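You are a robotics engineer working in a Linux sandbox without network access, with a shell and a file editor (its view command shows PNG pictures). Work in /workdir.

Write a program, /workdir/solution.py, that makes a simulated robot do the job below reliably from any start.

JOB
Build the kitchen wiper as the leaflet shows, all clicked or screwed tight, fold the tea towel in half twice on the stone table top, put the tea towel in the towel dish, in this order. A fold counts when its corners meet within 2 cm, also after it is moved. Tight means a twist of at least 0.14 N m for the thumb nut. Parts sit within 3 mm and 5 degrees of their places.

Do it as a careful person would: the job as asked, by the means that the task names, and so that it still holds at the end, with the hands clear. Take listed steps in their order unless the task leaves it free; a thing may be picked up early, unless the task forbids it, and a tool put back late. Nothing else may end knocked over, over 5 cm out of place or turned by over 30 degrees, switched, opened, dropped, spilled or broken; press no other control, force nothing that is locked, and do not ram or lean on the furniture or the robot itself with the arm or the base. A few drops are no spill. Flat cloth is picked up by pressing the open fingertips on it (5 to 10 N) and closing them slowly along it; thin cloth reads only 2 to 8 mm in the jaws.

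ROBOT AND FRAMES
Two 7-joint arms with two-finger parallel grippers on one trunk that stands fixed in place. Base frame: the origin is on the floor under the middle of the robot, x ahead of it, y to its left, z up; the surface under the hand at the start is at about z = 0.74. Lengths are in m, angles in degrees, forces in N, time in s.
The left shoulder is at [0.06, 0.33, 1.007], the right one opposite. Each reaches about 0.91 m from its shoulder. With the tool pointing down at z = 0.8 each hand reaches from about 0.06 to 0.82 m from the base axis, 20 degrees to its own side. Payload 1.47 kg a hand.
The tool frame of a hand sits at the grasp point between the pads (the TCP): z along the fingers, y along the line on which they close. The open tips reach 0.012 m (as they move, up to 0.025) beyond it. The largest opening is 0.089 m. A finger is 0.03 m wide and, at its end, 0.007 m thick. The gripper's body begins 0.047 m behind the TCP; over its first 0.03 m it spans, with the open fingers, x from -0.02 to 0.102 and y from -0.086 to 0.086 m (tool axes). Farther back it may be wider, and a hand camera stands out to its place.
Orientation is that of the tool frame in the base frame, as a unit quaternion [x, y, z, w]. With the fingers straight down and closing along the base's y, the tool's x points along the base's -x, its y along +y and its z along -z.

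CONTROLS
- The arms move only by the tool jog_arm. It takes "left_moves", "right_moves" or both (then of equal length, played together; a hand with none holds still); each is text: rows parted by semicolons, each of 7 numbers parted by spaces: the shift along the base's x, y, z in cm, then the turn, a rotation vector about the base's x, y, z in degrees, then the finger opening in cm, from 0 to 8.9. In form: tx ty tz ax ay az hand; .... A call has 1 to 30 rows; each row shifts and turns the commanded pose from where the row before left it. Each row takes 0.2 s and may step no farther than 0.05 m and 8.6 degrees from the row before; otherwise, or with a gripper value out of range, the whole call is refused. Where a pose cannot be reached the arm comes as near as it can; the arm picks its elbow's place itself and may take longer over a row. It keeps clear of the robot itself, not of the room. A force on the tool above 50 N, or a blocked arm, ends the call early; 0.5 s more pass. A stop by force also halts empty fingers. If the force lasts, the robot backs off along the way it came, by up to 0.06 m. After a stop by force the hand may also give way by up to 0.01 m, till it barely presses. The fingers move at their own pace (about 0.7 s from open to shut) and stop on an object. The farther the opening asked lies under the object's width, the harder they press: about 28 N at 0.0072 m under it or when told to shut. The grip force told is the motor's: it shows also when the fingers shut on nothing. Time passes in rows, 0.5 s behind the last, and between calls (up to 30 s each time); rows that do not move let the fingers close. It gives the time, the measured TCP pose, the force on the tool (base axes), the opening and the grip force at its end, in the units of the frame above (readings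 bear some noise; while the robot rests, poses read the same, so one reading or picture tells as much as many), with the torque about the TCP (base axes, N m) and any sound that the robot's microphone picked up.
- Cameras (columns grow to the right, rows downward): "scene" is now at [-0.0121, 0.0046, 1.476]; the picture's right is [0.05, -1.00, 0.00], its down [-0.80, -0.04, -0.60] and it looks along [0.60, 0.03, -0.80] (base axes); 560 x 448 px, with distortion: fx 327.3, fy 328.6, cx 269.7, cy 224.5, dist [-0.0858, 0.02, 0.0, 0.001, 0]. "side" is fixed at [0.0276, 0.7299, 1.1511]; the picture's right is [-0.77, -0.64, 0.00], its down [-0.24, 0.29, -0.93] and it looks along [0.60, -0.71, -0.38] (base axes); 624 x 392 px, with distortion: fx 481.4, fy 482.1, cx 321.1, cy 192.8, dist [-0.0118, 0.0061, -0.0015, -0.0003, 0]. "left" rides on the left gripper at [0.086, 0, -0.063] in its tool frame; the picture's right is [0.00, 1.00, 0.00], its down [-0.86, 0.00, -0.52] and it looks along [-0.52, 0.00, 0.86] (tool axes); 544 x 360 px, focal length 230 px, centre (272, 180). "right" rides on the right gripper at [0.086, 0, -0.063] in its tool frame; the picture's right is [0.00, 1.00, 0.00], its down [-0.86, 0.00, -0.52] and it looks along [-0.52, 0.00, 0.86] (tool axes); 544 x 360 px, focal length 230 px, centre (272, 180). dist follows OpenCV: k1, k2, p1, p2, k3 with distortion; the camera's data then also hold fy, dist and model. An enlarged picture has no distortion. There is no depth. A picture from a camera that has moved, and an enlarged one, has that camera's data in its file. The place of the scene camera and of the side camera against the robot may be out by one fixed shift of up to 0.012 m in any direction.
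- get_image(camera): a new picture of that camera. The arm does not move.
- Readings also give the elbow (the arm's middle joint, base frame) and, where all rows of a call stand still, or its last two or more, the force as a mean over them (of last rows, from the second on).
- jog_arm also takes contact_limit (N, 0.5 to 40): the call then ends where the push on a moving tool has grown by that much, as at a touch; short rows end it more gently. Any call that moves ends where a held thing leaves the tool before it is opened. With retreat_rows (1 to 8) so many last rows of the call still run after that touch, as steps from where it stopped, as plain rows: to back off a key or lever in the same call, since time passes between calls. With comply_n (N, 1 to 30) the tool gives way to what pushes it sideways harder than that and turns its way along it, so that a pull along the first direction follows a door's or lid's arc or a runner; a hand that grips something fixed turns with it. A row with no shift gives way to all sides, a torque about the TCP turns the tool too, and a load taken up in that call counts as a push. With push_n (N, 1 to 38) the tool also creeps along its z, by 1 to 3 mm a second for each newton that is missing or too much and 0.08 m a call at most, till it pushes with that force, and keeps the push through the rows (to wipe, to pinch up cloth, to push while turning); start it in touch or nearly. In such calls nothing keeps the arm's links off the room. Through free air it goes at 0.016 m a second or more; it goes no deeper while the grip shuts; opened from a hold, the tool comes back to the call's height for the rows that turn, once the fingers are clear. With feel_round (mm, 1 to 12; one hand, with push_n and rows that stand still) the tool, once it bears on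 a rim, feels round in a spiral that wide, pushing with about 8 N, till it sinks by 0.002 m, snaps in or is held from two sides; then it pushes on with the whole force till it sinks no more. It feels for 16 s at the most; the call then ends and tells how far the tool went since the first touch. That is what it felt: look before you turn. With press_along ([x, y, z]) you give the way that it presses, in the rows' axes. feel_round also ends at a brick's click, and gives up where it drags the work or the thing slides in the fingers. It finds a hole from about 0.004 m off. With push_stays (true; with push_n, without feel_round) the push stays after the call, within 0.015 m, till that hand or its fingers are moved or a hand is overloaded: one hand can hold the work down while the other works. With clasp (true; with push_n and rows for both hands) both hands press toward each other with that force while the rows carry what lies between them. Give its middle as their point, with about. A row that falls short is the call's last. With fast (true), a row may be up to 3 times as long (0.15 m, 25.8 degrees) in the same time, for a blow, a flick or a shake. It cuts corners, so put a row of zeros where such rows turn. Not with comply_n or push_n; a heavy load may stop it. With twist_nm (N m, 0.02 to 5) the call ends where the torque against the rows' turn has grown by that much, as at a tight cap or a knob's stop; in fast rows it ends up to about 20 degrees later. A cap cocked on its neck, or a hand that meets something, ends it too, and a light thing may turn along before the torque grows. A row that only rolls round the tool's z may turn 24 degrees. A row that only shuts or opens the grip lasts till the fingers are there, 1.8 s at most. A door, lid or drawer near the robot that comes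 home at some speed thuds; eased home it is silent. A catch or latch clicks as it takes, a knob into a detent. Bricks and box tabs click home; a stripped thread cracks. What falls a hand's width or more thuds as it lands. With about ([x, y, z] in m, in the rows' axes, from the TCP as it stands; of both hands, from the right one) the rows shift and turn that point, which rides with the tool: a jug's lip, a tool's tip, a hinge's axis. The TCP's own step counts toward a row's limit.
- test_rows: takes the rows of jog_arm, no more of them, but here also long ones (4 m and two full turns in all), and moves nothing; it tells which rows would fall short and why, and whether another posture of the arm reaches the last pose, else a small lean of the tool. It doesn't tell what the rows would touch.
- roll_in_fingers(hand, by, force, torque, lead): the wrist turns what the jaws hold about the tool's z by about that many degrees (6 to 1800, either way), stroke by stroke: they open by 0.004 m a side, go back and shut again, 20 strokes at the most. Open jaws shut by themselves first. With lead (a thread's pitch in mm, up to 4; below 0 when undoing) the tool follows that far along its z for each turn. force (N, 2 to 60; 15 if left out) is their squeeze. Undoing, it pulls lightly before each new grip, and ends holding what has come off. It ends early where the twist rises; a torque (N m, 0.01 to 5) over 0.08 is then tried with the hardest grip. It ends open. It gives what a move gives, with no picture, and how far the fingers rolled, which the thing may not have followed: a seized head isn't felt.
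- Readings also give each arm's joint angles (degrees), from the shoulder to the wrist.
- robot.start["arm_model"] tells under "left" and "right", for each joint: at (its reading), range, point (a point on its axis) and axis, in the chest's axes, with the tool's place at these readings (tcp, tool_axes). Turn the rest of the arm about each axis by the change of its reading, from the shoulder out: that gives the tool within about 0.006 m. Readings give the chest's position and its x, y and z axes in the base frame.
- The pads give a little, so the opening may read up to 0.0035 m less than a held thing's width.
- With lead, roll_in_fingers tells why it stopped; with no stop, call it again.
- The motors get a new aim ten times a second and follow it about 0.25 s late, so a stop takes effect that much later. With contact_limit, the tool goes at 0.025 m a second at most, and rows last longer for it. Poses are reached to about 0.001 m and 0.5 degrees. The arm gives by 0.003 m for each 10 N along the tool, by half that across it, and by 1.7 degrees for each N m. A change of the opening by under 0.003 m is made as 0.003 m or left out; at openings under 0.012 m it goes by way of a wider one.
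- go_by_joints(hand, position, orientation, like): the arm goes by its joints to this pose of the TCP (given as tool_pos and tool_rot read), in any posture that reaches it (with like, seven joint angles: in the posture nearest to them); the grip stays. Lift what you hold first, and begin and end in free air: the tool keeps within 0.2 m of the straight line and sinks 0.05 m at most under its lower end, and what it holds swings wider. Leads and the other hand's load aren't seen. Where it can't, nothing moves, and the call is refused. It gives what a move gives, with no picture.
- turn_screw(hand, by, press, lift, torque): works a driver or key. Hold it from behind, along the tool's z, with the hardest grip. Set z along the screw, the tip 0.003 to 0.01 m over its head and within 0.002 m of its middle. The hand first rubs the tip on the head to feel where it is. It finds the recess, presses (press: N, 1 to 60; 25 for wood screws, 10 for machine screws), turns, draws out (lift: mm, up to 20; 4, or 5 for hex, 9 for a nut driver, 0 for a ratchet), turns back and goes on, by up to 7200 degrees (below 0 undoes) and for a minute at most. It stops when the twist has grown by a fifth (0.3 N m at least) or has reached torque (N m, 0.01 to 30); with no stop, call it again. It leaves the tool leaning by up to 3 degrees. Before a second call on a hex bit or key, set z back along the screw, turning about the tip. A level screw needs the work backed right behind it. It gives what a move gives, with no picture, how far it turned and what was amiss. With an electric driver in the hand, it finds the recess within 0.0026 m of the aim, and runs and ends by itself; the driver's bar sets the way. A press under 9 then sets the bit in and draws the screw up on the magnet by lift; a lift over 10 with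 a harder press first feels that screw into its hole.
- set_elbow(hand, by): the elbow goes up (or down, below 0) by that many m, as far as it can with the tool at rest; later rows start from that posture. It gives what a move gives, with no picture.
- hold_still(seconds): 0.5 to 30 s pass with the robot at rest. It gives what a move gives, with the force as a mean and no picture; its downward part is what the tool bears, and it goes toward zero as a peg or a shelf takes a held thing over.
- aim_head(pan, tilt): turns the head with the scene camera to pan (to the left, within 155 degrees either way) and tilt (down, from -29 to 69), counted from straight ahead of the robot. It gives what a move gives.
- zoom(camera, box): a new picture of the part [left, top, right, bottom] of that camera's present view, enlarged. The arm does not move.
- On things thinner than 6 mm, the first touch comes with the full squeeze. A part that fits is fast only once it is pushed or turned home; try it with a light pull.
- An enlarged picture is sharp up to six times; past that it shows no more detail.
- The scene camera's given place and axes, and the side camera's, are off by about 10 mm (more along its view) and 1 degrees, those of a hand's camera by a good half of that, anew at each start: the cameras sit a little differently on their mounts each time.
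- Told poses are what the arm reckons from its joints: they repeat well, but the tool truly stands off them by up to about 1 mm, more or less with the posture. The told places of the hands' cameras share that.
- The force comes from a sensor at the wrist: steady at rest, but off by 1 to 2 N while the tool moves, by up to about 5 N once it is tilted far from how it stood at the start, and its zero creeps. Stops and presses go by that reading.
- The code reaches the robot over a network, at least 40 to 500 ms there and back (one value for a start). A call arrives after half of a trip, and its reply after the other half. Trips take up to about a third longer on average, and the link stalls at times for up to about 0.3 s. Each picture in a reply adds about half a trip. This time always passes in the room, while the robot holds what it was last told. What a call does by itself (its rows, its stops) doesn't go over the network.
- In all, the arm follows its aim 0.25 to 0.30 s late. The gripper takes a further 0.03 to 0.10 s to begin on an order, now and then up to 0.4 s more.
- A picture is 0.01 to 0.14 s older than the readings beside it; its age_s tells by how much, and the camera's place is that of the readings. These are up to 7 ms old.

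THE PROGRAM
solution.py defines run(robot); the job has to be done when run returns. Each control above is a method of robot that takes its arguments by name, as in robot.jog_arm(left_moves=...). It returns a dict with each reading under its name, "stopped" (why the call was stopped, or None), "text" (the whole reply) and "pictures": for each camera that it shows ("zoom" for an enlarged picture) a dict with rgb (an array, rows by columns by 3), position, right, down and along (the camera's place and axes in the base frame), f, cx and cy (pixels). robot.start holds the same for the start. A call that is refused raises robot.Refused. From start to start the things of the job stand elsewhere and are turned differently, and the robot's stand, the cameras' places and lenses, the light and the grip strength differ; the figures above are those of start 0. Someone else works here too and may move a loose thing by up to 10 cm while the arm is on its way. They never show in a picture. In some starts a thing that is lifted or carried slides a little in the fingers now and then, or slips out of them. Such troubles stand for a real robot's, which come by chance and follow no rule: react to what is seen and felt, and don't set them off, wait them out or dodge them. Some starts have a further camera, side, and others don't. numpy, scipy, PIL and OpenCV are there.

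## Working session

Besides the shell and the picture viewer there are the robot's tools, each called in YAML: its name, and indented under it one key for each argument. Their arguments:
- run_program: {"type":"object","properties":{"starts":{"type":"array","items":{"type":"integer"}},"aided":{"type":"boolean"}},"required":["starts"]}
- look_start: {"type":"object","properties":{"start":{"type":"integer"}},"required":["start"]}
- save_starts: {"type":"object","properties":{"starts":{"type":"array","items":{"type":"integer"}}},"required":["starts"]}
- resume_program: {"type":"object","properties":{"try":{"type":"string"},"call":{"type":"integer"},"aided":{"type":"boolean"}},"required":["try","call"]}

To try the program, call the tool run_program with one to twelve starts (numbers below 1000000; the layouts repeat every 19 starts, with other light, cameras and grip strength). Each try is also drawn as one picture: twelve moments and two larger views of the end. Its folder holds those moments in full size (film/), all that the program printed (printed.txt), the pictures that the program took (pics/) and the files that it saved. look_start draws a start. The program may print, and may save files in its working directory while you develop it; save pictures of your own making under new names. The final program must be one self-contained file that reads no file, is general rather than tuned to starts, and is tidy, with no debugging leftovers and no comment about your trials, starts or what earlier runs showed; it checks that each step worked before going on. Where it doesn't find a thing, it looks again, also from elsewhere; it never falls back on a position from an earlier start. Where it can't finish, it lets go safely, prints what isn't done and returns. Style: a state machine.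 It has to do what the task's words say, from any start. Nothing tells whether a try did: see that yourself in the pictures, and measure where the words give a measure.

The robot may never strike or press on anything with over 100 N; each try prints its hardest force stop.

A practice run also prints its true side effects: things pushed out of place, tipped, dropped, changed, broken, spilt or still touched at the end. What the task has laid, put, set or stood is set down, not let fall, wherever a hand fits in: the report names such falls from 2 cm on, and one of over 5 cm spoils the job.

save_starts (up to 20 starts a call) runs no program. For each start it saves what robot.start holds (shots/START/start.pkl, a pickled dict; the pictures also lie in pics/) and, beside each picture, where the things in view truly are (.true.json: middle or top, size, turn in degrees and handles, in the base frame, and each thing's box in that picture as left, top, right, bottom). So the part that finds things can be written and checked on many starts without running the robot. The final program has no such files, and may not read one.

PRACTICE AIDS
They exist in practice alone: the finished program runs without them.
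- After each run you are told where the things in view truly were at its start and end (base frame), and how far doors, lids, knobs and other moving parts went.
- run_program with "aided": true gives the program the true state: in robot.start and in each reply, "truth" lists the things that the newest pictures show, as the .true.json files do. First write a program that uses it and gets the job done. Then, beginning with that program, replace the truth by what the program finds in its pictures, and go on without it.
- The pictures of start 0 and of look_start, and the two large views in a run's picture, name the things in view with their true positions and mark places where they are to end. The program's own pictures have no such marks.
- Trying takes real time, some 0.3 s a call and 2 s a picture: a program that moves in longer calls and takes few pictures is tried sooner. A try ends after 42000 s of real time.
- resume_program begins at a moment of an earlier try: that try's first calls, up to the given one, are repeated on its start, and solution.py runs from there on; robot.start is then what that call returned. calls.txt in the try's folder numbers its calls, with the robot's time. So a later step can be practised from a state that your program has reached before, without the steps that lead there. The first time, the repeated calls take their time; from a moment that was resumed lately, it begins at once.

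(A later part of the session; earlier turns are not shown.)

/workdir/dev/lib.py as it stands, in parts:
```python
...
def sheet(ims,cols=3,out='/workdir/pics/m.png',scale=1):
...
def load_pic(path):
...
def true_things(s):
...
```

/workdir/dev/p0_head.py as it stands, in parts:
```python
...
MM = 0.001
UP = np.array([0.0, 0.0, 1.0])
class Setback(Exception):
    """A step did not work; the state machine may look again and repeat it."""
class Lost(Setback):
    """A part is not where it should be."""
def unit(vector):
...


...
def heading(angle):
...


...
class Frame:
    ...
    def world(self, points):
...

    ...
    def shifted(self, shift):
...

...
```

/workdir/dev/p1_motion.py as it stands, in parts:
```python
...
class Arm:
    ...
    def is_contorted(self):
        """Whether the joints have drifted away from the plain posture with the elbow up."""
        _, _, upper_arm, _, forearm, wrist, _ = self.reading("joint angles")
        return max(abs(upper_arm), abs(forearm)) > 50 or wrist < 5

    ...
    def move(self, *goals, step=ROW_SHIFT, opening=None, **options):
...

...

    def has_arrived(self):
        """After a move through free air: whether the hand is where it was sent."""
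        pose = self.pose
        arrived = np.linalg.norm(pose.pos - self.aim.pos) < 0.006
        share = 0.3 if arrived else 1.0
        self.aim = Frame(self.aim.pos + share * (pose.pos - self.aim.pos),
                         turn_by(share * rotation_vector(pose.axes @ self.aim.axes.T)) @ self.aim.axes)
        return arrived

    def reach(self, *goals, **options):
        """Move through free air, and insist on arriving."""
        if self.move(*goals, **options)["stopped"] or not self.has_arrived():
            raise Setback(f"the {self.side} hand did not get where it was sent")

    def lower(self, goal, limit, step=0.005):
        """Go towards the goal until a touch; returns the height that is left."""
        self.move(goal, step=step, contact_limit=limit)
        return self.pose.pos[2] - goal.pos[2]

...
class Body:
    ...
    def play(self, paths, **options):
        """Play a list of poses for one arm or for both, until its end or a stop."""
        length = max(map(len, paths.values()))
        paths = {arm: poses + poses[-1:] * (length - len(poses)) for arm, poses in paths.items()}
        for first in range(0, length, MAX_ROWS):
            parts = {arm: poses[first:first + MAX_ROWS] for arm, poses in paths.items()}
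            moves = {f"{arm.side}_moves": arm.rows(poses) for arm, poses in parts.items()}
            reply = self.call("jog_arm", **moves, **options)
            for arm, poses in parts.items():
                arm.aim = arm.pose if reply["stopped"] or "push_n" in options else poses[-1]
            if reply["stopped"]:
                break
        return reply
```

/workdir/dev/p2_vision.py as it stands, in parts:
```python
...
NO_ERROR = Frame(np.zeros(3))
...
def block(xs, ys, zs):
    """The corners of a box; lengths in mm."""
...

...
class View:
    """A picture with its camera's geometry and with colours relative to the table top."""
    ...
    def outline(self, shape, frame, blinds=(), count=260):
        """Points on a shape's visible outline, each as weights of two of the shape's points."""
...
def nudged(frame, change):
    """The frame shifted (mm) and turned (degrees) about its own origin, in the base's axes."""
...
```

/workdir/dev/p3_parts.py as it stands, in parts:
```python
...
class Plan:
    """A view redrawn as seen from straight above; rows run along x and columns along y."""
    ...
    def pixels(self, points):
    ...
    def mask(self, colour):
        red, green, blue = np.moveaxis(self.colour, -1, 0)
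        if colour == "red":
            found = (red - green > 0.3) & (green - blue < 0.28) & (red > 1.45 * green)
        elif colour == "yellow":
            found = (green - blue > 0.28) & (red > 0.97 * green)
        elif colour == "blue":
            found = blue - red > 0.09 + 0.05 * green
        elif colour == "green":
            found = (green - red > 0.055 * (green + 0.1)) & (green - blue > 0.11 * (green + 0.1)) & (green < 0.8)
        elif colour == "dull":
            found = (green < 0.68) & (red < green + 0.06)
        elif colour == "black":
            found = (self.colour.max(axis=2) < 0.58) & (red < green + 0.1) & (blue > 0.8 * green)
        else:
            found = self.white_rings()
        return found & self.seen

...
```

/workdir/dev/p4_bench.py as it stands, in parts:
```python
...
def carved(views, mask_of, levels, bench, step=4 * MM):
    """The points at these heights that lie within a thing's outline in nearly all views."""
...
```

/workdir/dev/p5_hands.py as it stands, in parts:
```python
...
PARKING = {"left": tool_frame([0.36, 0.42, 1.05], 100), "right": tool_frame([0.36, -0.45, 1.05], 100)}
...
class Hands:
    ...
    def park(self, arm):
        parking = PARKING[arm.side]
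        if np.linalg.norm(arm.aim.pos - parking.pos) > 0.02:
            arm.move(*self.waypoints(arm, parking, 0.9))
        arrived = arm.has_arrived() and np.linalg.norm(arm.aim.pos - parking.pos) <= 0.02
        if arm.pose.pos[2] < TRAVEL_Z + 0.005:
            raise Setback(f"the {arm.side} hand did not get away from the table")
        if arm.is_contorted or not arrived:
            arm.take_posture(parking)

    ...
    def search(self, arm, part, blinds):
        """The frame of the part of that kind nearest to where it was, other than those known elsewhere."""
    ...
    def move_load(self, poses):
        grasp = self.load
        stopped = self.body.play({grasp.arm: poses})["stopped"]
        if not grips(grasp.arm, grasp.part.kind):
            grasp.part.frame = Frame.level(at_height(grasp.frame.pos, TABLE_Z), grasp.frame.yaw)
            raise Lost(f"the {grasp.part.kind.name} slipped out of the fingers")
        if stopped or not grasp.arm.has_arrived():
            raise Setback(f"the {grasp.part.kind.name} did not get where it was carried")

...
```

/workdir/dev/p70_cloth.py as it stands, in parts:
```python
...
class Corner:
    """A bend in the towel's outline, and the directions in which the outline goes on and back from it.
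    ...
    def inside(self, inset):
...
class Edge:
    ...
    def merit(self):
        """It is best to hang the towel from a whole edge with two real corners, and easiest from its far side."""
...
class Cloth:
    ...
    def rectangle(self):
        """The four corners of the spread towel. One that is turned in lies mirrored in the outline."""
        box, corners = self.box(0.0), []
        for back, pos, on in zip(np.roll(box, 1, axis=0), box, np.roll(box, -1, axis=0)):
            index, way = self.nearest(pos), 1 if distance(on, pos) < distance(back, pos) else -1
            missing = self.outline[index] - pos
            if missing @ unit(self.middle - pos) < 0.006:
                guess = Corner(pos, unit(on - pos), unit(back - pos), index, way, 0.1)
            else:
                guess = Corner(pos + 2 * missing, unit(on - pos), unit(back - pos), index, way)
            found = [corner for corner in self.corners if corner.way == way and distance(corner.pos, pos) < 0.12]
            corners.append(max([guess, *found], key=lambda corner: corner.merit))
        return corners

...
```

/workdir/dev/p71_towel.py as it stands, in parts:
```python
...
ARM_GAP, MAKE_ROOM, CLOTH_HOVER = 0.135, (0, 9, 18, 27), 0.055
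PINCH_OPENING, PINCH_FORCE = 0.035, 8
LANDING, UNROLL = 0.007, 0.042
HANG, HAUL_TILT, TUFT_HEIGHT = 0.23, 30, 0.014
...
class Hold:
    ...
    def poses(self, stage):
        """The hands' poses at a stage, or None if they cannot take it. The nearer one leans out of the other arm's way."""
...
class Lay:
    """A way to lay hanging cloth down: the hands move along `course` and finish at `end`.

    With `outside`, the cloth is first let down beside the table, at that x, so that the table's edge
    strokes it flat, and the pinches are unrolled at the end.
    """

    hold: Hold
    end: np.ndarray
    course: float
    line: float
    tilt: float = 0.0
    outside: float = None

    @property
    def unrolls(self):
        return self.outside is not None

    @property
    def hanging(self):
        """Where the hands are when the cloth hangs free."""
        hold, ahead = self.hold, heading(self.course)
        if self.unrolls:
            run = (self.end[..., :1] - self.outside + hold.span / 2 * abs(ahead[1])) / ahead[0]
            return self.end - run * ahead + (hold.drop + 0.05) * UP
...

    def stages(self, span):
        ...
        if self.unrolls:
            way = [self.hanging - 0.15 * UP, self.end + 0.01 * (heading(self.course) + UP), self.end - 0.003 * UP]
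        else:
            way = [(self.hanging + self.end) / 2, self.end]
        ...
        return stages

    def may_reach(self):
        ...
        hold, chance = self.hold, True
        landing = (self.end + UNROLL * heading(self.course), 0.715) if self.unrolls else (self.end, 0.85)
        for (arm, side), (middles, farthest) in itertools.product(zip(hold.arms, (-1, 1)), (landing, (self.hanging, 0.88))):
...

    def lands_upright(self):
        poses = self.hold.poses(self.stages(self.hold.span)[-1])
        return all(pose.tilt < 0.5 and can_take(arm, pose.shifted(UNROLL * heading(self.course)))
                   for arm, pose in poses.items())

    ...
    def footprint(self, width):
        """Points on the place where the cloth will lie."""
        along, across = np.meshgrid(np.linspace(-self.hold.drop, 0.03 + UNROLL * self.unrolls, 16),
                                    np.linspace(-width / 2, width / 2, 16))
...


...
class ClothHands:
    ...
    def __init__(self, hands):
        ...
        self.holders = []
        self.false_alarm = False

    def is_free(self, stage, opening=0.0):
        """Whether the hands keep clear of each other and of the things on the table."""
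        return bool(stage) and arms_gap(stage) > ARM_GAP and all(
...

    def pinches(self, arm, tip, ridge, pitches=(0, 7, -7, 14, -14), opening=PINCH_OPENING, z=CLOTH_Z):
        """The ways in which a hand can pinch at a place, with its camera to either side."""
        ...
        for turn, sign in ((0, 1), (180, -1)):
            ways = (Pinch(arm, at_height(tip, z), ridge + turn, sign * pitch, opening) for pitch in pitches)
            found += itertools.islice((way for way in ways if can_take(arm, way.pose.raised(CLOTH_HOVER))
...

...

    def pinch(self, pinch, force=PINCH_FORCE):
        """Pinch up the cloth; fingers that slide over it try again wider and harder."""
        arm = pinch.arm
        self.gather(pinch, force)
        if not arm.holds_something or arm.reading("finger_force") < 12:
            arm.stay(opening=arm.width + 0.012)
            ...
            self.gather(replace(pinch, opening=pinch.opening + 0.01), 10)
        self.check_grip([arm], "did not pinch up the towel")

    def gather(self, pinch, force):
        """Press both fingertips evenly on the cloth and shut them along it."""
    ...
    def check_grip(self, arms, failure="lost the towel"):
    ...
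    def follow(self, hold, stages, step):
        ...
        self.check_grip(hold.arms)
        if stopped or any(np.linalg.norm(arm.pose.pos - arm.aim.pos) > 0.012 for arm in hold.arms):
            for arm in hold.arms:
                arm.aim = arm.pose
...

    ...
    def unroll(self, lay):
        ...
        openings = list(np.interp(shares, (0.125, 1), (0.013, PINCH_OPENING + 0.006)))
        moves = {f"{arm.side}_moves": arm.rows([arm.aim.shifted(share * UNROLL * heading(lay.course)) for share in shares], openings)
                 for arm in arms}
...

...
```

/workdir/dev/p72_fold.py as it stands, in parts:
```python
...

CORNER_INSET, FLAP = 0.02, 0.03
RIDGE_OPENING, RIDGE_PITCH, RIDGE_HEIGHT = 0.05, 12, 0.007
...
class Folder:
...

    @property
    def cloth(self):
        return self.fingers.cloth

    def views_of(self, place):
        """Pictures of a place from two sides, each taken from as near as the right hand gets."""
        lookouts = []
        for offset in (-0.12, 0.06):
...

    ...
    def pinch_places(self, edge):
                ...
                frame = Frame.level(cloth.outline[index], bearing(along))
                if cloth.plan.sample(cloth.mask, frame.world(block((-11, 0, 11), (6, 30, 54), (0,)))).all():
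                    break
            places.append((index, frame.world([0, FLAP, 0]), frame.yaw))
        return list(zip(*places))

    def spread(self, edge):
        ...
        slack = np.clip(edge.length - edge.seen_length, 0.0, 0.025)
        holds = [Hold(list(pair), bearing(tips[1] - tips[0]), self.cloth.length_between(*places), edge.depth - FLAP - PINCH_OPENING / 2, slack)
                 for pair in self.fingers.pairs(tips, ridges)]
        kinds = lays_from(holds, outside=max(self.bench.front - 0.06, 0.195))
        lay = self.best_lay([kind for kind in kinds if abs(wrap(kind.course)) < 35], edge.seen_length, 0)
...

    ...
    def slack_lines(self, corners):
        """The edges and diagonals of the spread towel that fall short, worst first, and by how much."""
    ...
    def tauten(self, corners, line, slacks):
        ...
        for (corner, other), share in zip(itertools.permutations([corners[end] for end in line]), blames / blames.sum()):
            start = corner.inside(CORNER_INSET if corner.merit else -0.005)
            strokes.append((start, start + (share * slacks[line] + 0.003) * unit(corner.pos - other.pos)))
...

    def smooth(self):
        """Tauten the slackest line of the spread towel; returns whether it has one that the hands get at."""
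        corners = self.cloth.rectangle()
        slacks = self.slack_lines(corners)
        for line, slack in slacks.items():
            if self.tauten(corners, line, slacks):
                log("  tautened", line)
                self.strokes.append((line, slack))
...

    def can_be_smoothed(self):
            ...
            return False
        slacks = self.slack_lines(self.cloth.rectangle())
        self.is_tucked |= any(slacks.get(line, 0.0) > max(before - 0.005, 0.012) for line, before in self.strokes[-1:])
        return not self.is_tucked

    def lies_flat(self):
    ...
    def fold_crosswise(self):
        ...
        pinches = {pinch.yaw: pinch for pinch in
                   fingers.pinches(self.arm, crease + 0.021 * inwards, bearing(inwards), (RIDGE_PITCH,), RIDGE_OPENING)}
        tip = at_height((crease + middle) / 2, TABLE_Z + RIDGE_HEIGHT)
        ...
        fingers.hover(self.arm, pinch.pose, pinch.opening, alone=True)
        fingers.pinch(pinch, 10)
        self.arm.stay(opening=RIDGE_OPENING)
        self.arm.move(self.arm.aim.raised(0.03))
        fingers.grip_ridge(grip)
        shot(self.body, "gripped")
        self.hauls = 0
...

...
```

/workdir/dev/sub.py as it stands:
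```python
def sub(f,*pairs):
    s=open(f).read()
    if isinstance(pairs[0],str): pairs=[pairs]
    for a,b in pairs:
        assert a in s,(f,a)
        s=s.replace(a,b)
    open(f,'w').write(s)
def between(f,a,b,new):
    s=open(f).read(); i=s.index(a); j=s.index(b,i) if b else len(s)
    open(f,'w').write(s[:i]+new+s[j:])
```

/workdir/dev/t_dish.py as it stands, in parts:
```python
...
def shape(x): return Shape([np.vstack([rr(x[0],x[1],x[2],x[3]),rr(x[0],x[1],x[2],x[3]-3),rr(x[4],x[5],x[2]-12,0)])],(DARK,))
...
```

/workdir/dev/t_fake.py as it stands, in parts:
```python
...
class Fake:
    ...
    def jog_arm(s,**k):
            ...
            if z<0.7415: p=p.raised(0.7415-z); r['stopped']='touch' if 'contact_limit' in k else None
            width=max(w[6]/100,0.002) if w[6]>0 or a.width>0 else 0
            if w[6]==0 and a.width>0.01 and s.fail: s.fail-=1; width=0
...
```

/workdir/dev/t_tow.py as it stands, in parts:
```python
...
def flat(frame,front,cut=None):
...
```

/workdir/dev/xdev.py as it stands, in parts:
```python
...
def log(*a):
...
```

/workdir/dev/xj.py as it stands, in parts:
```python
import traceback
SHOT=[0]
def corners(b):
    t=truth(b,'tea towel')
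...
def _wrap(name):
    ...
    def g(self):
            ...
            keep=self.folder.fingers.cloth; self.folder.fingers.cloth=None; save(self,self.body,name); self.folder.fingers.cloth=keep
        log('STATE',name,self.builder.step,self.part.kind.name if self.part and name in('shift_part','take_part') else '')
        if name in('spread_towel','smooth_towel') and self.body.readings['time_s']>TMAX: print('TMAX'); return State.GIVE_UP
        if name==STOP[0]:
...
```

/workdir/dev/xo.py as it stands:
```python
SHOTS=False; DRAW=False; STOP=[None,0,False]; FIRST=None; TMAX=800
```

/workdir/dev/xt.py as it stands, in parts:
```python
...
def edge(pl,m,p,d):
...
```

```bash
cd /workdir/dev; mkdir -p old6; cp p*.py old6/; cat > /tmp/e.py <<'EOF'
from sub import *
sub('p3_parts.py','(green - red > 0.055 * (green + 0.1))','(green - red > 0.025 * (green + 0.1))')
sub('p1_motion.py',
 ('abs(forearm)) > 50','abs(forearm)) > 45'),
 ('''                arm.aim = arm.pose if reply["stopped"] or "push_n" in options else poses[-1]
''','''                strayed = reply["stopped"] or "push_n" in options or f"{arm.side} hand out of reach" in reply["text"]
                arm.aim = arm.pose if strayed else poses[-1]
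'''),
 ('''        """Move through free air, and insist on arriving."""
        if self.move(*goals, **options)["stopped"] or not self.has_arrived():
            raise Setback(f"the {self.side} hand did not get where it was sent")
''','''        """Move through free air, and insist on arriving."""
        for way in (goals, goals[-1:]):
            if self.move(*way, **options)["stopped"]:
                break
            if self.has_arrived() and np.linalg.norm(self.aim.pos - goals[-1].pos) < 0.006:
                return
        raise Setback(f"the {self.side} hand did not get where it was sent")
'''))
sub('p5_hands.py',
 ('''        parking = PARKING[arm.side]
''','''        parking, was_contorted = PARKING[arm.side], arm.is_contorted
'''),
 ('if arm.is_contorted or not arrived:','if was_contorted or arm.is_contorted or not arrived:'),
 ('''        if stopped or not grasp.arm.has_arrived():''','''        if stopped or not grasp.arm.has_arrived(poses[-1]):'''),
 ('arrived = arm.has_arrived() and np.linalg.norm(arm.aim.pos - parking.pos) <= 0.02','arrived = arm.has_arrived(parking, 0.02)'))
sub('p1_motion.py',
 ('if self.has_arrived() and np.linalg.norm(self.aim.pos - goals[-1].pos) < 0.006:','if self.has_arrived(goals[-1]):'),
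 ('''    def has_arrived(self):
        """After a move through free air: whether the hand is where it was sent."""
        pose = self.pose
        arrived = np.linalg.norm(pose.pos - self.aim.pos) < 0.006
        share = 0.3 if arrived else 1.0
''','''    def has_arrived(self, goal, tolerance=0.006):
        """After a move through free air: whether the hand is at its goal. The aim is kept from drifting off."""
        pose = self.pose
        share = 0.3 if np.linalg.norm(pose.pos - self.aim.pos) < 0.006 else 1.0
'''),
 ('        return arrived\n','        return np.linalg.norm(pose.pos - goal.pos) < tolerance\n'))
sub('p70_cloth.py',
 ('''"""The four corners of the spread towel. One that is turned in lies mirrored in the outline."""''','''"""The four corners of the spread towel; one that is turned in has no merit."""'''),
 ('''            missing = self.outline[index] - pos
            if missing @ unit(self.middle - pos) < 0.006:
                guess = Corner(pos, unit(on - pos), unit(back - pos), index, way, 0.1)
            else:
                guess = Corner(pos + 2 * missing, unit(on - pos), unit(back - pos), index, way)
''','''            is_filled = (self.outline[index] - pos) @ unit(self.middle - pos) < 0.006
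            guess = Corner(pos, unit(on - pos), unit(back - pos), index, way, 0.1 * is_filled)
'''))
sub('p71_towel.py',
 ('LANDING, UNROLL = 0.007, 0.042','LANDING = 0.007'),
 ('''    strokes it flat, and the pinches are unrolled at the end.
''','''    strokes it flat. The pinches, which lie `flap` from the cloth's edge, are then unrolled at the end.
'''),
 ('''    outside: float = None

    @property
    def unrolls(self):
        return self.outside is not None
''','''    outside: float = None
    flap: float = 0.0

    @property
    def unrolls(self):
        return self.outside is not None

    @property
    def unrolling(self):
        return (self.flap + 0.012) * heading(self.course)
'''),
 ('''            way = [self.hanging - 0.15 * UP, self.end + 0.01 * (heading(self.course) + UP), self.end - 0.003 * UP]
''','''            beyond = self.end + (self.flap - 0.02) * (heading(self.course) + 1.15 * UP)
            way = [self.hanging - 0.15 * UP, beyond, self.end - 0.003 * UP]
'''),
 ('self.end + UNROLL * heading(self.course)','self.end + self.unrolling'),
 ('pose.shifted(UNROLL * heading(self.course))','pose.shifted(self.unrolling)'),
 ('0.03 + UNROLL * self.unrolls','0.03 + 1.6 * self.flap'),
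 ('share * UNROLL * heading(lay.course)','share * lay.unrolling'),
 ('''        if stopped or any(np.linalg.norm(arm.pose.pos - arm.aim.pos) > 0.012 for arm in hold.arms):
''','''        if stopped or any(np.linalg.norm(arm.pose.pos - goal.pos) > 0.012 for arm, goal in way[-1].items()):
'''))
sub('p72_fold.py',
 ('CORNER_INSET, FLAP = 0.02, 0.03','CORNER_INSET = 0.02'),
 ('''block((-11, 0, 11), (6, 30, 54), (0,)))).all():''','''block((-11, 0, 11), (6, 30, edge.flap / MM + 24), (0,)))).all():'''),
 ('frame.world([0, FLAP, 0])','frame.world([0, edge.flap, 0])'),
 ('edge.depth - FLAP - PINCH_OPENING / 2','edge.depth - edge.flap - PINCH_OPENING / 2'),
 ('outside=max(self.bench.front - 0.06, 0.195))','outside=max(self.bench.front - 0.06, 0.195), flap=edge.flap)'),
 ('corner.inside(CORNER_INSET if corner.merit else -0.005)','corner.inside(CORNER_INSET)'),
 ('''        slacks = self.slack_lines(self.cloth.rectangle())
        self.is_tucked |= any(slacks.get(line, 0.0) > max(before - 0.005, 0.012) for line, before in self.strokes[-1:])
        return not self.is_tucked
''','''        corners = self.cloth.rectangle()
        slacks = self.slack_lines(corners)
        self.is_tucked |= any(slacks.get(line, 0.0) > max(before - 0.005, 0.012) for line, before in self.strokes[-1:])
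        return not self.is_tucked and (self.overhangs or all(corner.merit for corner in corners))
'''),
 ('crease + 0.021 * inwards','crease + 0.014 * inwards'),
 ('''        fingers.pinch(pinch, 10)
''','''        fingers.pinch(pinch, 10)
        if self.arm.width < 0.003:
            self.folds = 0
            raise Lost("the fingers gathered only the upper layer of the towel")
'''))
sub('p70_cloth.py',
 ('''    @property
    def depth(self):''','''    @property
    def flap(self):
        """How far inside this stretch the towel is pinched."""
        return 0.047 if self.is_short else 0.03

    @property
    def depth(self):'''))
sub('xj.py',"self.body.readings['time_s']>TMAX:","self.body.readings['time_s']>T0[0]+TMAX:")
sub('xj.py',"        log('STATE',name,","        if name=='find_dish': T0.append(self.body.readings['time_s'])\n        log('STATE',name,")
sub('xj.py',"SHOT=[0]\n","SHOT=[0]; T0=[]\n")
EOF
PYTHONPATH=. python3 /tmp/e.py; grep -n "has_arrived" *.py; cd ../runs; for d in 063_* 066_*; do grep -a -A40 "STATE fold_crosswise" $d/log.txt | grep -a "push_n': 10" | awk -v d=$d '{for(i=1;i<=NF;i++)if($i=="g"&&$(i+1)<0.02)printf "%s %s %s\n",d,$(i+1),$(i+2)}'; done
```

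```text
p1_motion.py:148:    def has_arrived(self, goal, tolerance=0.006):
p1_motion.py:161:            if self.has_arrived(goals[-1]):
p5_hands.py:87:        arrived = arm.has_arrived(parking, 0.02)
p5_hands.py:197:        if stopped or not grasp.arm.has_arrived(poses[-1]):
xk.py:16:            if a.is_contorted or not a.has_arrived(): H.park(a)
063_start0 0.0059 7.6
063_start15 0.0061 5.0
063_start18 0.0058 5.7
063_start7 0.0056 5.5
063_start8 0.0043 27.7
066_start1 0.006 6.9
066_start1 0.0068 9.9
066_start11 0.006 8.5
066_start11 0.0044 28.1
066_start13 0.0044 28.1
066_start14 0.0064 4.3
066_start17 0.006 2.8
066_start17 0.006 8.4
066_start18 0.005 3.2
066_start18 0.0061 6.8
066_start3 0.0077 7.4
066_start4 0.0047 3.6
066_start5 0.0062 5.5
066_start5 0.0062 7.6
066_start6 0.0043 28.2
```

```bash
cd /workdir/runs; for d in 066_*; do echo -n "$d: "; grep -a -A45 "STATE fold_crosswise" $d/log.txt | awk '/^[0-9]+ t/{for(i=1;i<=NF;i++)if($i=="g"&&$(i+1)<0.02)printf "%s%.1f/%.0f ",($0~/push_n/?"P":""),$(i+1)*1000,$(i+2)}'; echo; done; grep -a -A26 "STATE fold_crosswise" 066_start18/log.txt | cut -c1-140
```

```text
066_start1: P6.0/7 6.0/6 6.0/6 18.0/0 18.0/0 P6.8/10 6.8/10 6.8/10 4.8/28 4.8/28 4.8/28 4.8/28 4.8/28 4.8/28 4.8/28 16.8/0 16.8/0 16.8/0 
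066_start11: P6.0/8 6.0/8 6.0/9 18.0/0 18.0/0 P4.4/28 4.0/28 4.0/28 4.4/28 4.4/28 4.4/27 4.4/27 4.4/28 4.4/29 4.4/28 16.4/0 16.4/0 16.4/0 
066_start13: P4.4/28 4.4/28 4.4/28 4.4/28 4.4/28 4.4/27 4.4/28 4.4/28 4.4/28 4.4/28 16.4/0 16.4/0 16.4/0 
066_start14: P6.4/4 2.0/28 2.0/28 2.5/7 2.5/7 2.5/7 2.5/7 2.5/7 2.5/7 14.3/0 14.3/0 14.3/0 
066_start17: P6.0/3 5.6/3 5.6/2 17.6/0 17.6/0 P6.0/8 4.4/27 4.4/28 4.8/28 4.4/28 4.4/28 4.4/28 4.4/28 4.4/28 16.4/0 
066_start18: P5.0/3 4.7/3 4.7/3 16.9/0 16.9/0 P6.1/7 6.1/6 4.3/28 4.7/28 4.3/28 4.3/28 4.3/28 4.3/28 4.3/28 4.3/28 16.6/0 16.6/0 16.6/0 
066_start2: 
066_start3: P7.7/7 4.3/28 4.3/28 4.7/28 4.7/28 4.7/28 4.7/28 4.7/27 4.7/27 4.7/28 16.7/0 16.7/0 16.7/0 
066_start4: P4.7/4 2.0/28 2.0/28 2.0/28 2.0/28 2.0/28 2.0/28 2.0/28 2.0/28 14.0/0 14.0/0 14.0/0 
066_start5: P6.2/6 6.2/6 5.9/6 17.9/0 17.9/0 P6.2/8 4.3/28 4.3/28 4.7/28 4.3/28 4.3/28 4.3/28 4.3/28 4.3/28 4.3/28 16.4/0 16.4/0 16.4/0 
066_start6: P4.3/28 4.1/28 4.1/28 4.3/28 4.1/28 4.1/28 4.1/28 4.1/28 4.1/28 4.1/28 15.9/0 15.9/0 15.9/0 
066_start9: 
STATE fold_crosswise 12 
  haul [ 0.502 -0.1    0.754] 0 180 270 113
320 t566.5 jog_ r 14  [ 0.4896 -0.0002  0.8209] y-180.0 l12.1 F [-0.4  0.2 -0.1] Tz 0.01 g 0.05 0.1 J10/30 
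321 zoom right [88, 61, 437, 292]
  hover 0.0
322 t567.7 jog_ r 1  [ 0.4884 -0.0005  0.7805] y179.9 l12.1 F [-0.4  0.3  0. ] Tz 0.0 g 0.05 0.1 J13/26 
323 t568.7 jog_ r 2  [ 0.4886 -0.0004  0.781 ] y-180.0 l12.1 F [-0.4  0.3  0. ] Tz 0.0 g 0.05 0.0 J13/26 
324 t570.3 jog_ r 4 {'contact_limit': 3} [0.4888 0.0003 0.767 ] y-180.0 l12.1 F [-0.6  0.4  0.7] Tz 0.0 g 0.05 0.0 J13/27 stopped in row 4 (
325 t571.5 jog_ r 3 {'push_n': 10} [0.49   0.0008 0.7665] y-180.0 l12.2 F [-2.4 -0.9 10.5] Tz 0.01 g 0.0508 1.7 J13/26 
  uneven 0.23 [1.3453 1.5454 0.245 ]
326 t580.9 jog_ r 11 {'push_n': 10} [0.4909 0.0004 0.7687] y-180.0 l12.2 F [-1.1  0.  11.2] Tz 0.0 g 0.005 3.2 J13/26 
327 t581.8 jog_ r 1  [ 0.4896 -0.0011  0.769 ] y180.0 l12.3 F [-0.2  0.8  1.9] Tz 0.0 g 0.0047 3.2 J12/26 
328 t582.7 jog_ r 1  [ 0.4906 -0.0003  0.7734] y-179.9 l11.7 F [-0.7  0.4 -0.5] Tz 0.0 g 0.0047 3.3 J12/27 
329 t583.8 jog_ r 1  [ 0.4907 -0.0002  0.7736] y-179.9 l11.7 F [-0.6  0.5 -0.3] Tz 0.0 g 0.0169 0.1 J12/27 
330 t584.6 jog_ r 1  [0.4902 0.0004 0.7875] y-179.9 l11.7 F [-0.5  0.3 -0.3] Tz -0.01 g 0.0169 0.0 J11/28 
331 t586.0 jog_ r 1  [ 0.4882 -0.0007  0.7786] y-179.9 l11.7 F [-0.6  0.5 -0.1] Tz -0.01 g 0.0601 0.1 J12/28 
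332 t587.0 jog_ r 2  [ 0.4882 -0.0007  0.7787] y-179.8 l11.7 F [-0.8  0.5 -0.2] Tz -0.01 g 0.0601 0.0 J12/28 
333 t588.5 jog_ r 4 {'contact_limit': 3} [ 0.4892 -0.001   0.7653] y-179.9 l11.7 F [-0.4  0.2  1.1] Tz 0.01 g 0.0605 0.1 J13/26 stopped in r
334 t589.7 jog_ r 3 {'push_n': 10} [ 0.4899 -0.0002  0.7648] y-179.9 l11.8 F [-1.7 -0.6  9. ] Tz 0.01 g 0.0612 2.6 J13/26 
  uneven 0.21 [0.6992 0.4677 0.4097]
335 t600.4 jog_ r 14 {'push_n': 10} [ 0.4907 -0.0002  0.7687] y-179.9 l12.2 F [-1.5 -1.4 11.4] Tz 0.01 g 0.0061 6.8 J13/26 
336 t601.2 jog_ r 1  [ 0.4889 -0.0013  0.7693] y-179.9 l12.1 F [0.  0.7 2. ] Tz 0.0 g 0.0061 6.5 J13/26 
337 t602.5 jog_ r 1  [ 0.49   -0.0007  0.7737] y-179.8 l11.9 F [-0.6  0.4 -0.3] Tz 0.0 g 0.0043 28.2 J13/26 
338 t603.8 jog_ r 1  [ 0.49   -0.0006  0.7737] y-179.8 l11.9 F [-0.6  0.2 -0.3] Tz 0.0 g 0.05 0.0 J13/26 
339 t604.6 jog_ r 1  [ 0.4902 -0.0009  0.8036] y-179.8 l11.9 F [-0.6 -0.1 -0.2] Tz 0.01 g 0.05 0.0 J11/29 
340 t605.8 jog_ r 2  [ 0.5357 -0.001   0.7935] y179.8 l0.3 F [-0.5  0.  -0.4] Tz 0.01 g 0.05 0.0 J8/32 
341 t607.4 jog_ r 5 {'contact_limit': 5} [ 0.5344 -0.0001  0.7692] y179.8 l0.2 F [-0.4  0.2  0. ] Tz 0.01 g 0.05 0.0 J9/30 
```

```bash
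cd /workdir/dev; cat > /tmp/e.py <<'EOF'
from sub import *
sub('p72_fold.py','''        fingers.pinch(pinch, 10)
        if self.arm.width < 0.003:
            self.folds = 0
''','''        fingers.gather(pinch, 10)
        if self.arm.width < 0.003:
            fingers.check_grip([self.arm], "did not pinch up the towel")
            self.folds = 0
''')
sub('p71_towel.py',('def pinch(self, pinch, force=PINCH_FORCE):','def pinch(self, pinch):'),('        self.gather(pinch, force)\n        if not','        self.gather(pinch, PINCH_FORCE)\n        if not'))
sub('xk.py','a.has_arrived()','a.has_arrived(a.aim)')
EOF
PYTHONPATH=. python3 /tmp/e.py; echo "SHOTS=False; DRAW=False; STOP=[None,0,False]; FIRST=None; TMAX=600" > xo.py; ./mk.sh xdev.py xj.py xo.py; time python3 t_fake.py | tail -8; cat lib.py | head -30; cat t_env.py | head -30; grep -a -B8 "SETBACK the left hand did not pinch" ../runs/066_*/log.txt | cut -c1-170; grep -a -B7 "SETBACK the left hand did not get" ../runs/066_*/log.txt | cut -c1-270
```

```text
  uneven 0.0 [-0.9046  0.3331  0.5   ]
  span 0.318 0.31
  lay [ 0.475 -0.     0.747] -180 10 tried 0
  uneven 0.0 [-0.8892 -0.3693  0.5   ]
  uneven 0.0 [-1.1102 -0.4593  0.5   ]
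the right hand did not pinch up the towel
  haul [ 0.55  -0.1    0.754] 0 170 270 120
  uneven 0.0 [-0.8423 -0.8585  0.5   ]
import glob,os,pickle,json,sys
_d=os.path.dirname(os.path.abspath(__file__))
for _f in sorted(glob.glob(_d+'/p[0-9]*.py')):
    exec(compile(open(_f).read(),_f,'exec'))
np.set_printoptions(precision=4,suppress=True,linewidth=170)
from PIL import Image
def overlay(view,items,scale=2):
    im=cv2.resize(np.clip(view.colour*140,0,255).astype(np.uint8),None,fx=scale,fy=scale,interpolation=cv2.INTER_CUBIC)
    for shape,frame,*bl in items:
        for p in view.outline(shape,frame,*bl)[3]:
            cv2.circle(im,tuple(np.round(((p+0.5)*scale-0.5)*8).astype(int).tolist()),6,(0,255,0),-1,cv2.LINE_AA,3)
    return im
def sheet(ims,cols=3,out='/workdir/pics/m.png',scale=1):
    if scale!=1: ims=[cv2.resize(i,None,fx=scale,fy=scale,interpolation=cv2.INTER_AREA) for i in ims]
    h=max(i.shape[0] for i in ims); w=max(i.shape[1] for i in ims)
    W=np.zeros((h*((len(ims)+cols-1)//cols),w*min(cols,len(ims)),3),np.uint8)
    for j,i in enumerate(ims): W[h*(j//cols):h*(j//cols)+i.shape[0],w*(j%cols):w*(j%cols)+i.shape[1]]=i
    Image.fromarray(W).save(out)
def load_pic(path):
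    p=json.load(open(path[:-4]+'.json')); p['rgb']=np.array(Image.open(path).convert('RGB')); return p
def true_things(s):
    th={}
    for f in sorted(glob.glob(f'/workdir/shots/{s%19}/pics/*.true.json')):
        for t in json.load(open(f))['things']: th[(t['name'],tuple(t.get('centre',t.get('top'))))]=t
    return list(th.values())
def true_frame(t):
    f=Frame.level(at_height(t['centre'],0.74),t['yaw'])
    o={'rubber strip':4,'wiper handle':-93.75}.get(t['name'],0)
    return Frame(f.world([0,o*MM,0]),f.axes)
log=print
from lib import *
import time
ERR={1:([3.9165,-3.4291,2.039],[-0.3736,-0.0814,0.212]),11:([5.2413,2.1476,-5.5549],[0.2414,0.5357,0.1062]),15:([1.1827,-3.5818,1.2345],[-0.4951,0.1804,-0.2063]),17:([2.4671,-8.652,0.9857],[0.4105,0.36,0.4061]),4:([-2.8077,0.59,11.2158],[-0.313,-0.4417,-0.2255]),7:([-5.9652,-0.1632,-2.5418],[0.3332,-0.3606,-0.3254])}
def raised_points(views):
    sift=cv2.SIFT_create(contrastThreshold=0.02); feats=[]
    for v in views:
        k,d=sift.detectAndCompute(np.clip(v.colour[...,1]*140,0,255).astype(np.uint8),None)
        feats.append((np.array([p.pt for p in k]),d))
    out=[]
    for (a,(pa,da)),(b,(pb,db)) in itertools.combinations(zip(views,feats),2):
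        if np.linalg.norm(a.camera.pos-b.camera.pos)<0.05: continue
        m=[(x.queryIdx,x.trainIdx) for x,y in cv2.BFMatcher().knnMatch(da,db,2) if x.distance<0.8*y.distance]
        for i,j in m:
            ra,rb=[unit(v.camera.axes@np.r_[(p-v.centre)/v.focal,1]) for v,p in((a,pa[i]),(b,pb[j]))]
            t=np.linalg.lstsq(np.c_[ra,-rb],b.camera.pos-a.camera.pos,rcond=None)[0]
            A,B=a.camera.pos+t[0]*ra,b.camera.pos+t[1]*rb
            if t.min()>0.1 and np.linalg.norm(A-B)<0.003: out.append((A+B)/2)
    return np.array(out)
if __name__=='__main__':
  ims=[]
  for run in sorted(glob.glob('/workdir/runs/006_*')):
    s=int(run.split('start')[1]); E=nudged(NO_ERROR,sum(ERR[s],[]))
    pics=[load_pic(f) for f in sorted(glob.glob(run+'/pics/*zoom.png'))]
    V=[View(p,E,0.089) for p in pics[3:15]]
    t0=time.time(); P=raised_points(V); P=P[(P[:,2]>0.78)&(P[:,2]<1.2)&(P[:,0]>0.55)&(P[:,0]<1.15)]
    A=np.c_[np.ones(len(P)),P[:,1]-0.2,P[:,2]-0.74]
    c=optimize.least_squares(lambda c:A@c-P[:,0],[np.median(P[:,0]),0,0],loss='cauchy',f_scale=0.005).x
    k=abs(A@c-P[:,0])<0.006
    tt=[t for t in true_things(s) if 'stone' in t['name']][0]['top']
    print(s,len(P),k.sum(),c,'y',P[k,1].min().round(3),P[k,1].max().round(3),'z',P[k,2].max().round(3),tt,round(time.time()-t0,1))
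../runs/066_start14/log.txt-170 t305.3 jog_ l 3 {'push_n': 10} [ 0.7274 -0.0006  0.7651] y113.1 l14.2 F [-3.6  3.   9.8] Tz -0.06 g 0.0456 2.2 J29/-11 
../runs/066_start14/log.txt-  uneven 0.98 [ 1.0021 -0.4025 -2.2203]
../runs/066_start14/log.txt-171 t306.1 jog_ l 1 {'push_n': 10} [ 0.7285 -0.0005  0.7651] y113.6 l14.4 F [-1.9  2.7  8.1] Tz 0.01 g 0.0451 1.2 J29/-11 
../runs/066_start14/log.txt-172 t307.1 jog_ l 2 {'push_n': 10} [ 0.7285 -0.0005  0.7651] y113.6 l14.4 F [-2.3  2.8  8.9] Tz 0.0 g 0.0451 1.1 J29/-11 
../runs/066_start14/log.txt-  uneven 0.29 [ 2.0499 -0.4087 -2.263 ]
../runs/066_start14/log.txt-173 t311.5 jog_ l 10 {'push_n': 10} [ 0.7313 -0.0004  0.766 ] y113.6 l14.3 F [-0.3  2.8 10.9] Tz 0.02 g 0.0 20.9 J29/-11 
../runs/066_start14/log.txt-174 t312.3 jog_ l 1  [ 0.7292 -0.0011  0.7661] y113.7 l14.1 F [0.6 1.2 5.1] Tz 0.04 g 0.0 20.1 J29/-11 
../runs/066_start14/log.txt-175 t313.1 jog_ l 1  [ 0.7291 -0.0007  0.7668] y113.2 l14.3 F [-0.5  0.1  0.1] Tz 0.04 g 0.0 21.0 J28/-10 
../runs/066_start14/log.txt:SETBACK the left hand did not pinch up the towel
--
../runs/066_start2/log.txt-165 t301.0 jog_ l 3 {'push_n': 10} [ 0.6785 -0.0991  0.7662] y102.1 l14.1 F [-2.   3.2  9. ] Tz -0.03 g 0.0455 2.4 J29/7 
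../runs/066_start2/log.txt-  uneven 0.84 [ 1.0201 -0.7931 -1.0524]
../runs/066_start2/log.txt-166 t301.8 jog_ l 1 {'push_n': 10} [ 0.6792 -0.0989  0.7663] y102.3 l14.0 F [-2.2  3.7  8.9] Tz 0.06 g 0.0455 2.2 J29/7 
../runs/066_start2/log.txt-167 t302.9 jog_ l 2 {'push_n': 10} [ 0.6792 -0.0989  0.7663] y102.3 l14.0 F [-2.7  4.2 10. ] Tz 0.04 g 0.0455 1.8 J29/7 
../runs/066_start2/log.txt-  uneven 0.13 [ 1.6272 -0.5699 -1.0105]
../runs/066_start2/log.txt-168 t307.7 jog_ l 10 {'push_n': 10} [ 0.6796 -0.1005  0.7672] y102.0 l14.5 F [-2.1  1.8 10. ] Tz 0.02 g 0.0 22.7 J29/8 
../runs/066_start2/log.txt-169 t308.5 jog_ l 1  [ 0.6791 -0.1004  0.7672] y102.1 l14.0 F [ 1.9 -0.4  3.6] Tz 0.01 g 0.0 22.7 J29/7 
../runs/066_start2/log.txt-170 t309.4 jog_ l 1  [ 0.6782 -0.0998  0.7691] y102.2 l14.5 F [ 0.4  0.  -0.3] Tz 0.01 g 0.0 22.9 J29/8 
../runs/066_start2/log.txt:SETBACK the left hand did not pinch up the towel
../runs/066_start17/log.txt-  hover 0.0
../runs/066_start17/log.txt-227 t432.3 jog_ l 20  [ 0.7424 -0.0845  0.826 ] y149.0 l30.1 F [ 0.  -0.2 -0.2] Tz 0.01 g 0.0 16.2 J29/4 
../runs/066_start17/log.txt-228 zoom left [47, 69, 487, 360]
../runs/066_start17/log.txt-  hover 0.014
../runs/066_start17/log.txt-229 t433.4 jog_ r 1  [ 0.4737 -0.1301  0.7813] y-154.2 l0.2 F [0.7 0.4 0.4] Tz -0.02 g 0.0 23.0 J19/7 
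../runs/066_start17/log.txt-230 t435.1 jog_ r 5 {'contact_limit': 2} [ 0.4731 -0.1304  0.7657] y-154.2 l0.2 F [0.1 0.5 0.6] Tz -0.02 g 0.0 22.6 J19/6 stopped in row 5 (right hand): TOUCH
../runs/066_start17/log.txt-231 t436.0 jog_ l 1  [ 0.7439 -0.0854  0.7913] y149.0 l30.6 F [ 0.6 -0.4  0.9] Tz 0.0 g 0.0 15.9 J29/3 
../runs/066_start17/log.txt:SETBACK the left hand did not get where it was sent
--
../runs/066_start17/log.txt-  hover 0.0
../runs/066_start17/log.txt-254 t466.4 jog_ l 20  [ 0.7482 -0.0827  0.8252] y149.0 l29.8 F [ 0.   0.2 -0.7] Tz -0.01 g 0.0 16.0 J29/3 
../runs/066_start17/log.txt-255 zoom left [47, 67, 489, 360]
../runs/066_start17/log.txt-  hover 0.018
../runs/066_start17/log.txt-256 t467.5 jog_ r 1  [ 0.4736 -0.1306  0.7809] y-154.5 l0.3 F [ 0.2  0.5 -0.1] Tz -0.01 g 0.0 22.5 J21/5 
../runs/066_start17/log.txt-257 t469.3 jog_ r 5 {'contact_limit': 2} [ 0.4739 -0.1304  0.7656] y-154.3 l0.3 F [0.3 0.3 1.2] Tz -0.01 g 0.0 22.7 J21/4 stopped in row 5 (right hand): TOUCH
../runs/066_start17/log.txt-258 t470.1 jog_ l 1  [ 0.7494 -0.0847  0.7913] y149.0 l30.4 F [ 0.  -0.1  1.3] Tz -0.01 g 0.0 16.1 J30/2 
../runs/066_start17/log.txt:SETBACK the left hand did not get where it was sentTraceback (most recent call last):
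  File "/workdir/dev/t_fake.py", line 28, in <module>
    job.fold_crosswise(); job.stow_towel(); print(R.n)
    ~~~~~~~~~~~~~~~~~~^^
  File "/workdir/dev/p9_job.py", line 165, in fold_crosswise
    self.folder.fold_crosswise()
    ~~~~~~~~~~~~~~~~~~~~~~~~~~^^
  File "/workdir/dev/p72_fold.py", line 346, in fold_crosswise
    raise Lost("the fingers gathered only the upper layer of the towel")
Lost: the fingers gathered only the upper layer of the towel

real	0m5.690s
user	0m5.932s
sys	0m0.100s
```

```bash
cd /workdir/dev; sed -i 's/width=max(w\[6\]\/100,0.002)/width=max(w[6]\/100,0.004)/' t_fake.py; python3 t_fake.py | tail -2; cd ../runs; cat 064_*/log.txt 066_*/log.txt | awk '/^STATE/{s=$2} /^[0-9]+ t/{ if(n>0){n--; if(n==0){for(i=1;i<=NF;i++)if($i=="g")g=$(i+1)*1000" "$(i+2); split(g,a," "); print s,f,int((l+3)/7)*7,(a[1]>0.5&&a[2]>12)?"ok":(a[1]>0.5?"weak":"none")}} if($0~/push_n.: (8|10)/ && $5>=7){n=2; f=($0~/: 8/)?8:10; for(i=1;i<=NF;i++)if($i~/^l[0-9]/)l=substr($i,2)}}' | sort | uniq -c
cd ../dev; cat > t_gr.py <<'EOF'
from lib import *
import re
ims=[]
for run in sorted(glob.glob('/workdir/runs/066_*')):
    L=open(run+'/log.txt',errors='ignore').read(); e=[float(x) for x in re.findall(r'-?[\d.]+',re.search(r'^right (.*)',L,re.M).group(1))]
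    z=[l.split()[2] for l in L.split('\n') if re.match(r'\d+ zoom',l)]; fs=sorted(glob.glob(run+'/pics/*zoom.png'))
    V=[View(load_pic(f),nudged(NO_ERROR,e),0.089) for f,c in zip(fs,z) if c=='right'][:9]
    s=int(run.split('start')[1]); tt=[t for t in true_things(s) if 'stone' in t['name']][0]['top']
    class B: front=tt[0]-0.34; blinds=[]
    P=carved(V,towel_mask,(0.005,0.02,0.035,0.05),B); D=carved(V,dish_mask,(0.02,),B)
    pl=functools.reduce(Plan.take_in,[Plan(v,(0.2,-0.8),(1,0.3),0.745,0.003) for v in V]); im=np.clip(pl.raw*180,0,255).astype(np.uint8)
    for Q,c in((P[P[:,2]<0.75],(255,0,0)),(D,(0,0,255))):
        q=pl.pixels(Q).round().astype(int); q=q[(q>=0).all(1)&(q[:,0]<im.shape[1])&(q[:,1]<im.shape[0])][::3]; im[q[:,1],q[:,0]]=c
    ims.append(im[::-1,::-1])
sheet(ims,4)
EOF
time python3 t_gr.py
```

```text
  haul [ 0.5927 -0.5082  0.758 ] -4 -100 -94 113
131
      9 fold_crosswise 10 14 ok
      6 fold_crosswise 10 14 weak
      2 fold_lengthwise 10 0 weak
     14 fold_lengthwise 8 0 ok
      2 fold_lengthwise 8 0 weak
      2 fold_lengthwise 8 14 ok
      2 fold_lengthwise 8 7 ok
      2 spread_towel 10 0 ok
      2 spread_towel 10 14 none
      2 spread_towel 8 0 none
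     37 spread_towel 8 0 ok
      2 spread_towel 8 14 none
      5 spread_towel 8 14 ok
      4 spread_towel 8 7 ok
real	0m22.979s
user	0m19.573s
sys	0m2.647s
```

View /workdir/pics/m.png

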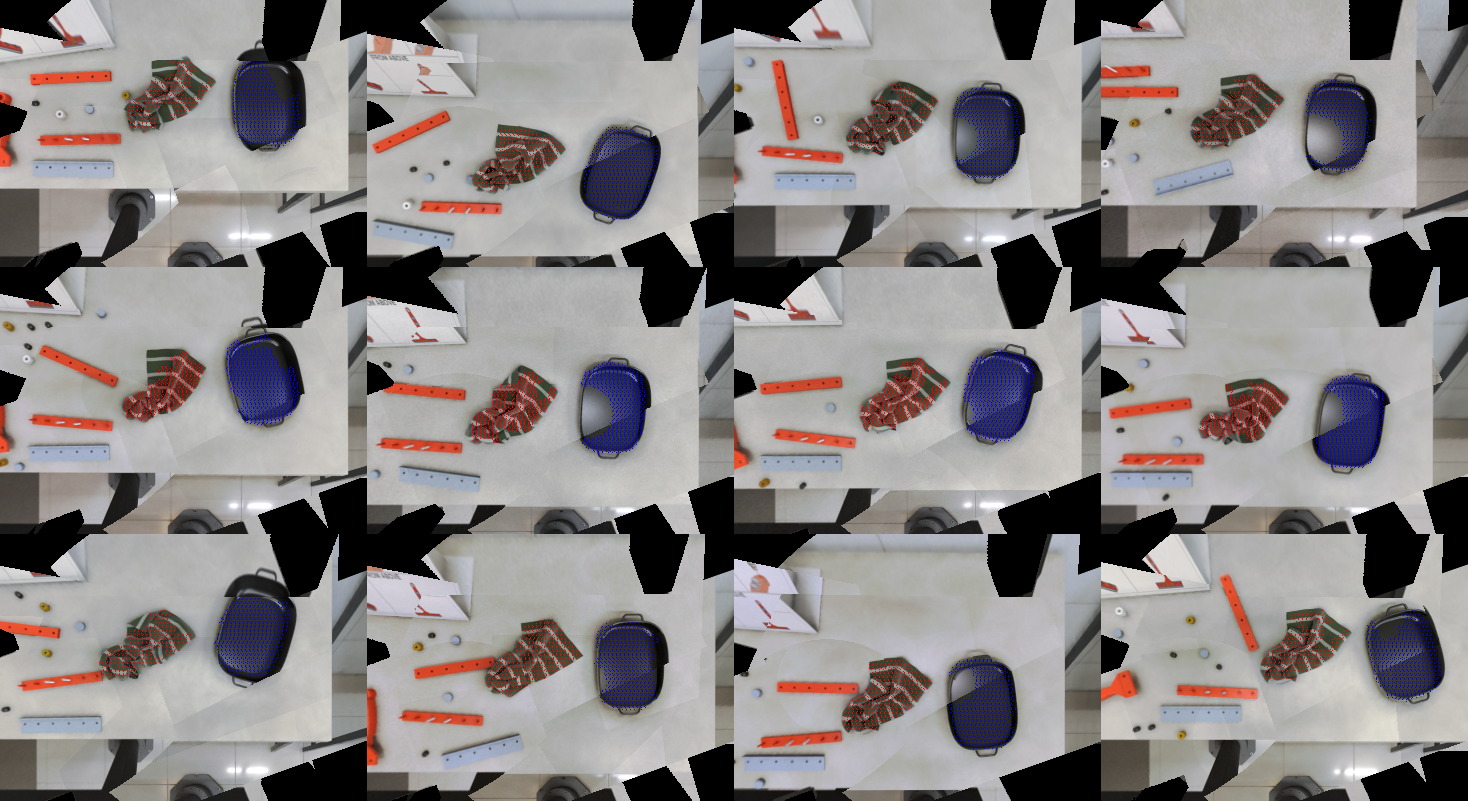

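```bash
cd /workdir/dev; cat > /tmp/e.py <<'EOF'
from sub import *
sub('p71_towel.py',
 ('''        self.false_alarm = False

''','''        self.false_alarm = False
        self.pitches = (0, 7, -7, 14, -14)

'''),
 ('pitches=(0, 7, -7, 14, -14), opening','pitches=(), opening'),
 ('for pitch in pitches)','for pitch in pitches or self.pitches)'),
 ('''        """Pinch up the cloth; fingers that slide over it try again wider and harder."""''','''        """Pinch up the cloth. Fingers that slide over it try again wider and harder, and next time more upright."""'''),
 ('''        self.check_grip([arm], "did not pinch up the towel")
''','''        self.pitches = PITCHES if arm.holds_something else PITCHES[:3]
        self.check_grip([arm], "did not pinch up the towel")
'''),
 ('self.pitches = (0, 7, -7, 14, -14)','self.pitches = PITCHES'),
 ('PINCH_OPENING, PINCH_FORCE = 0.035, 8','PINCH_OPENING, PINCH_FORCE, PITCHES = 0.035, 8, (0, 7, -7, 14, -14)'))
EOF
PYTHONPATH=. python3 /tmp/e.py; python3 t_fake.py | tail -1; ./mk.sh xdev.py xj.py xo.py; df -h /workdir | tail -1
```

```text
131
/dev/vda        252G  4.2G   78G   6% /
```

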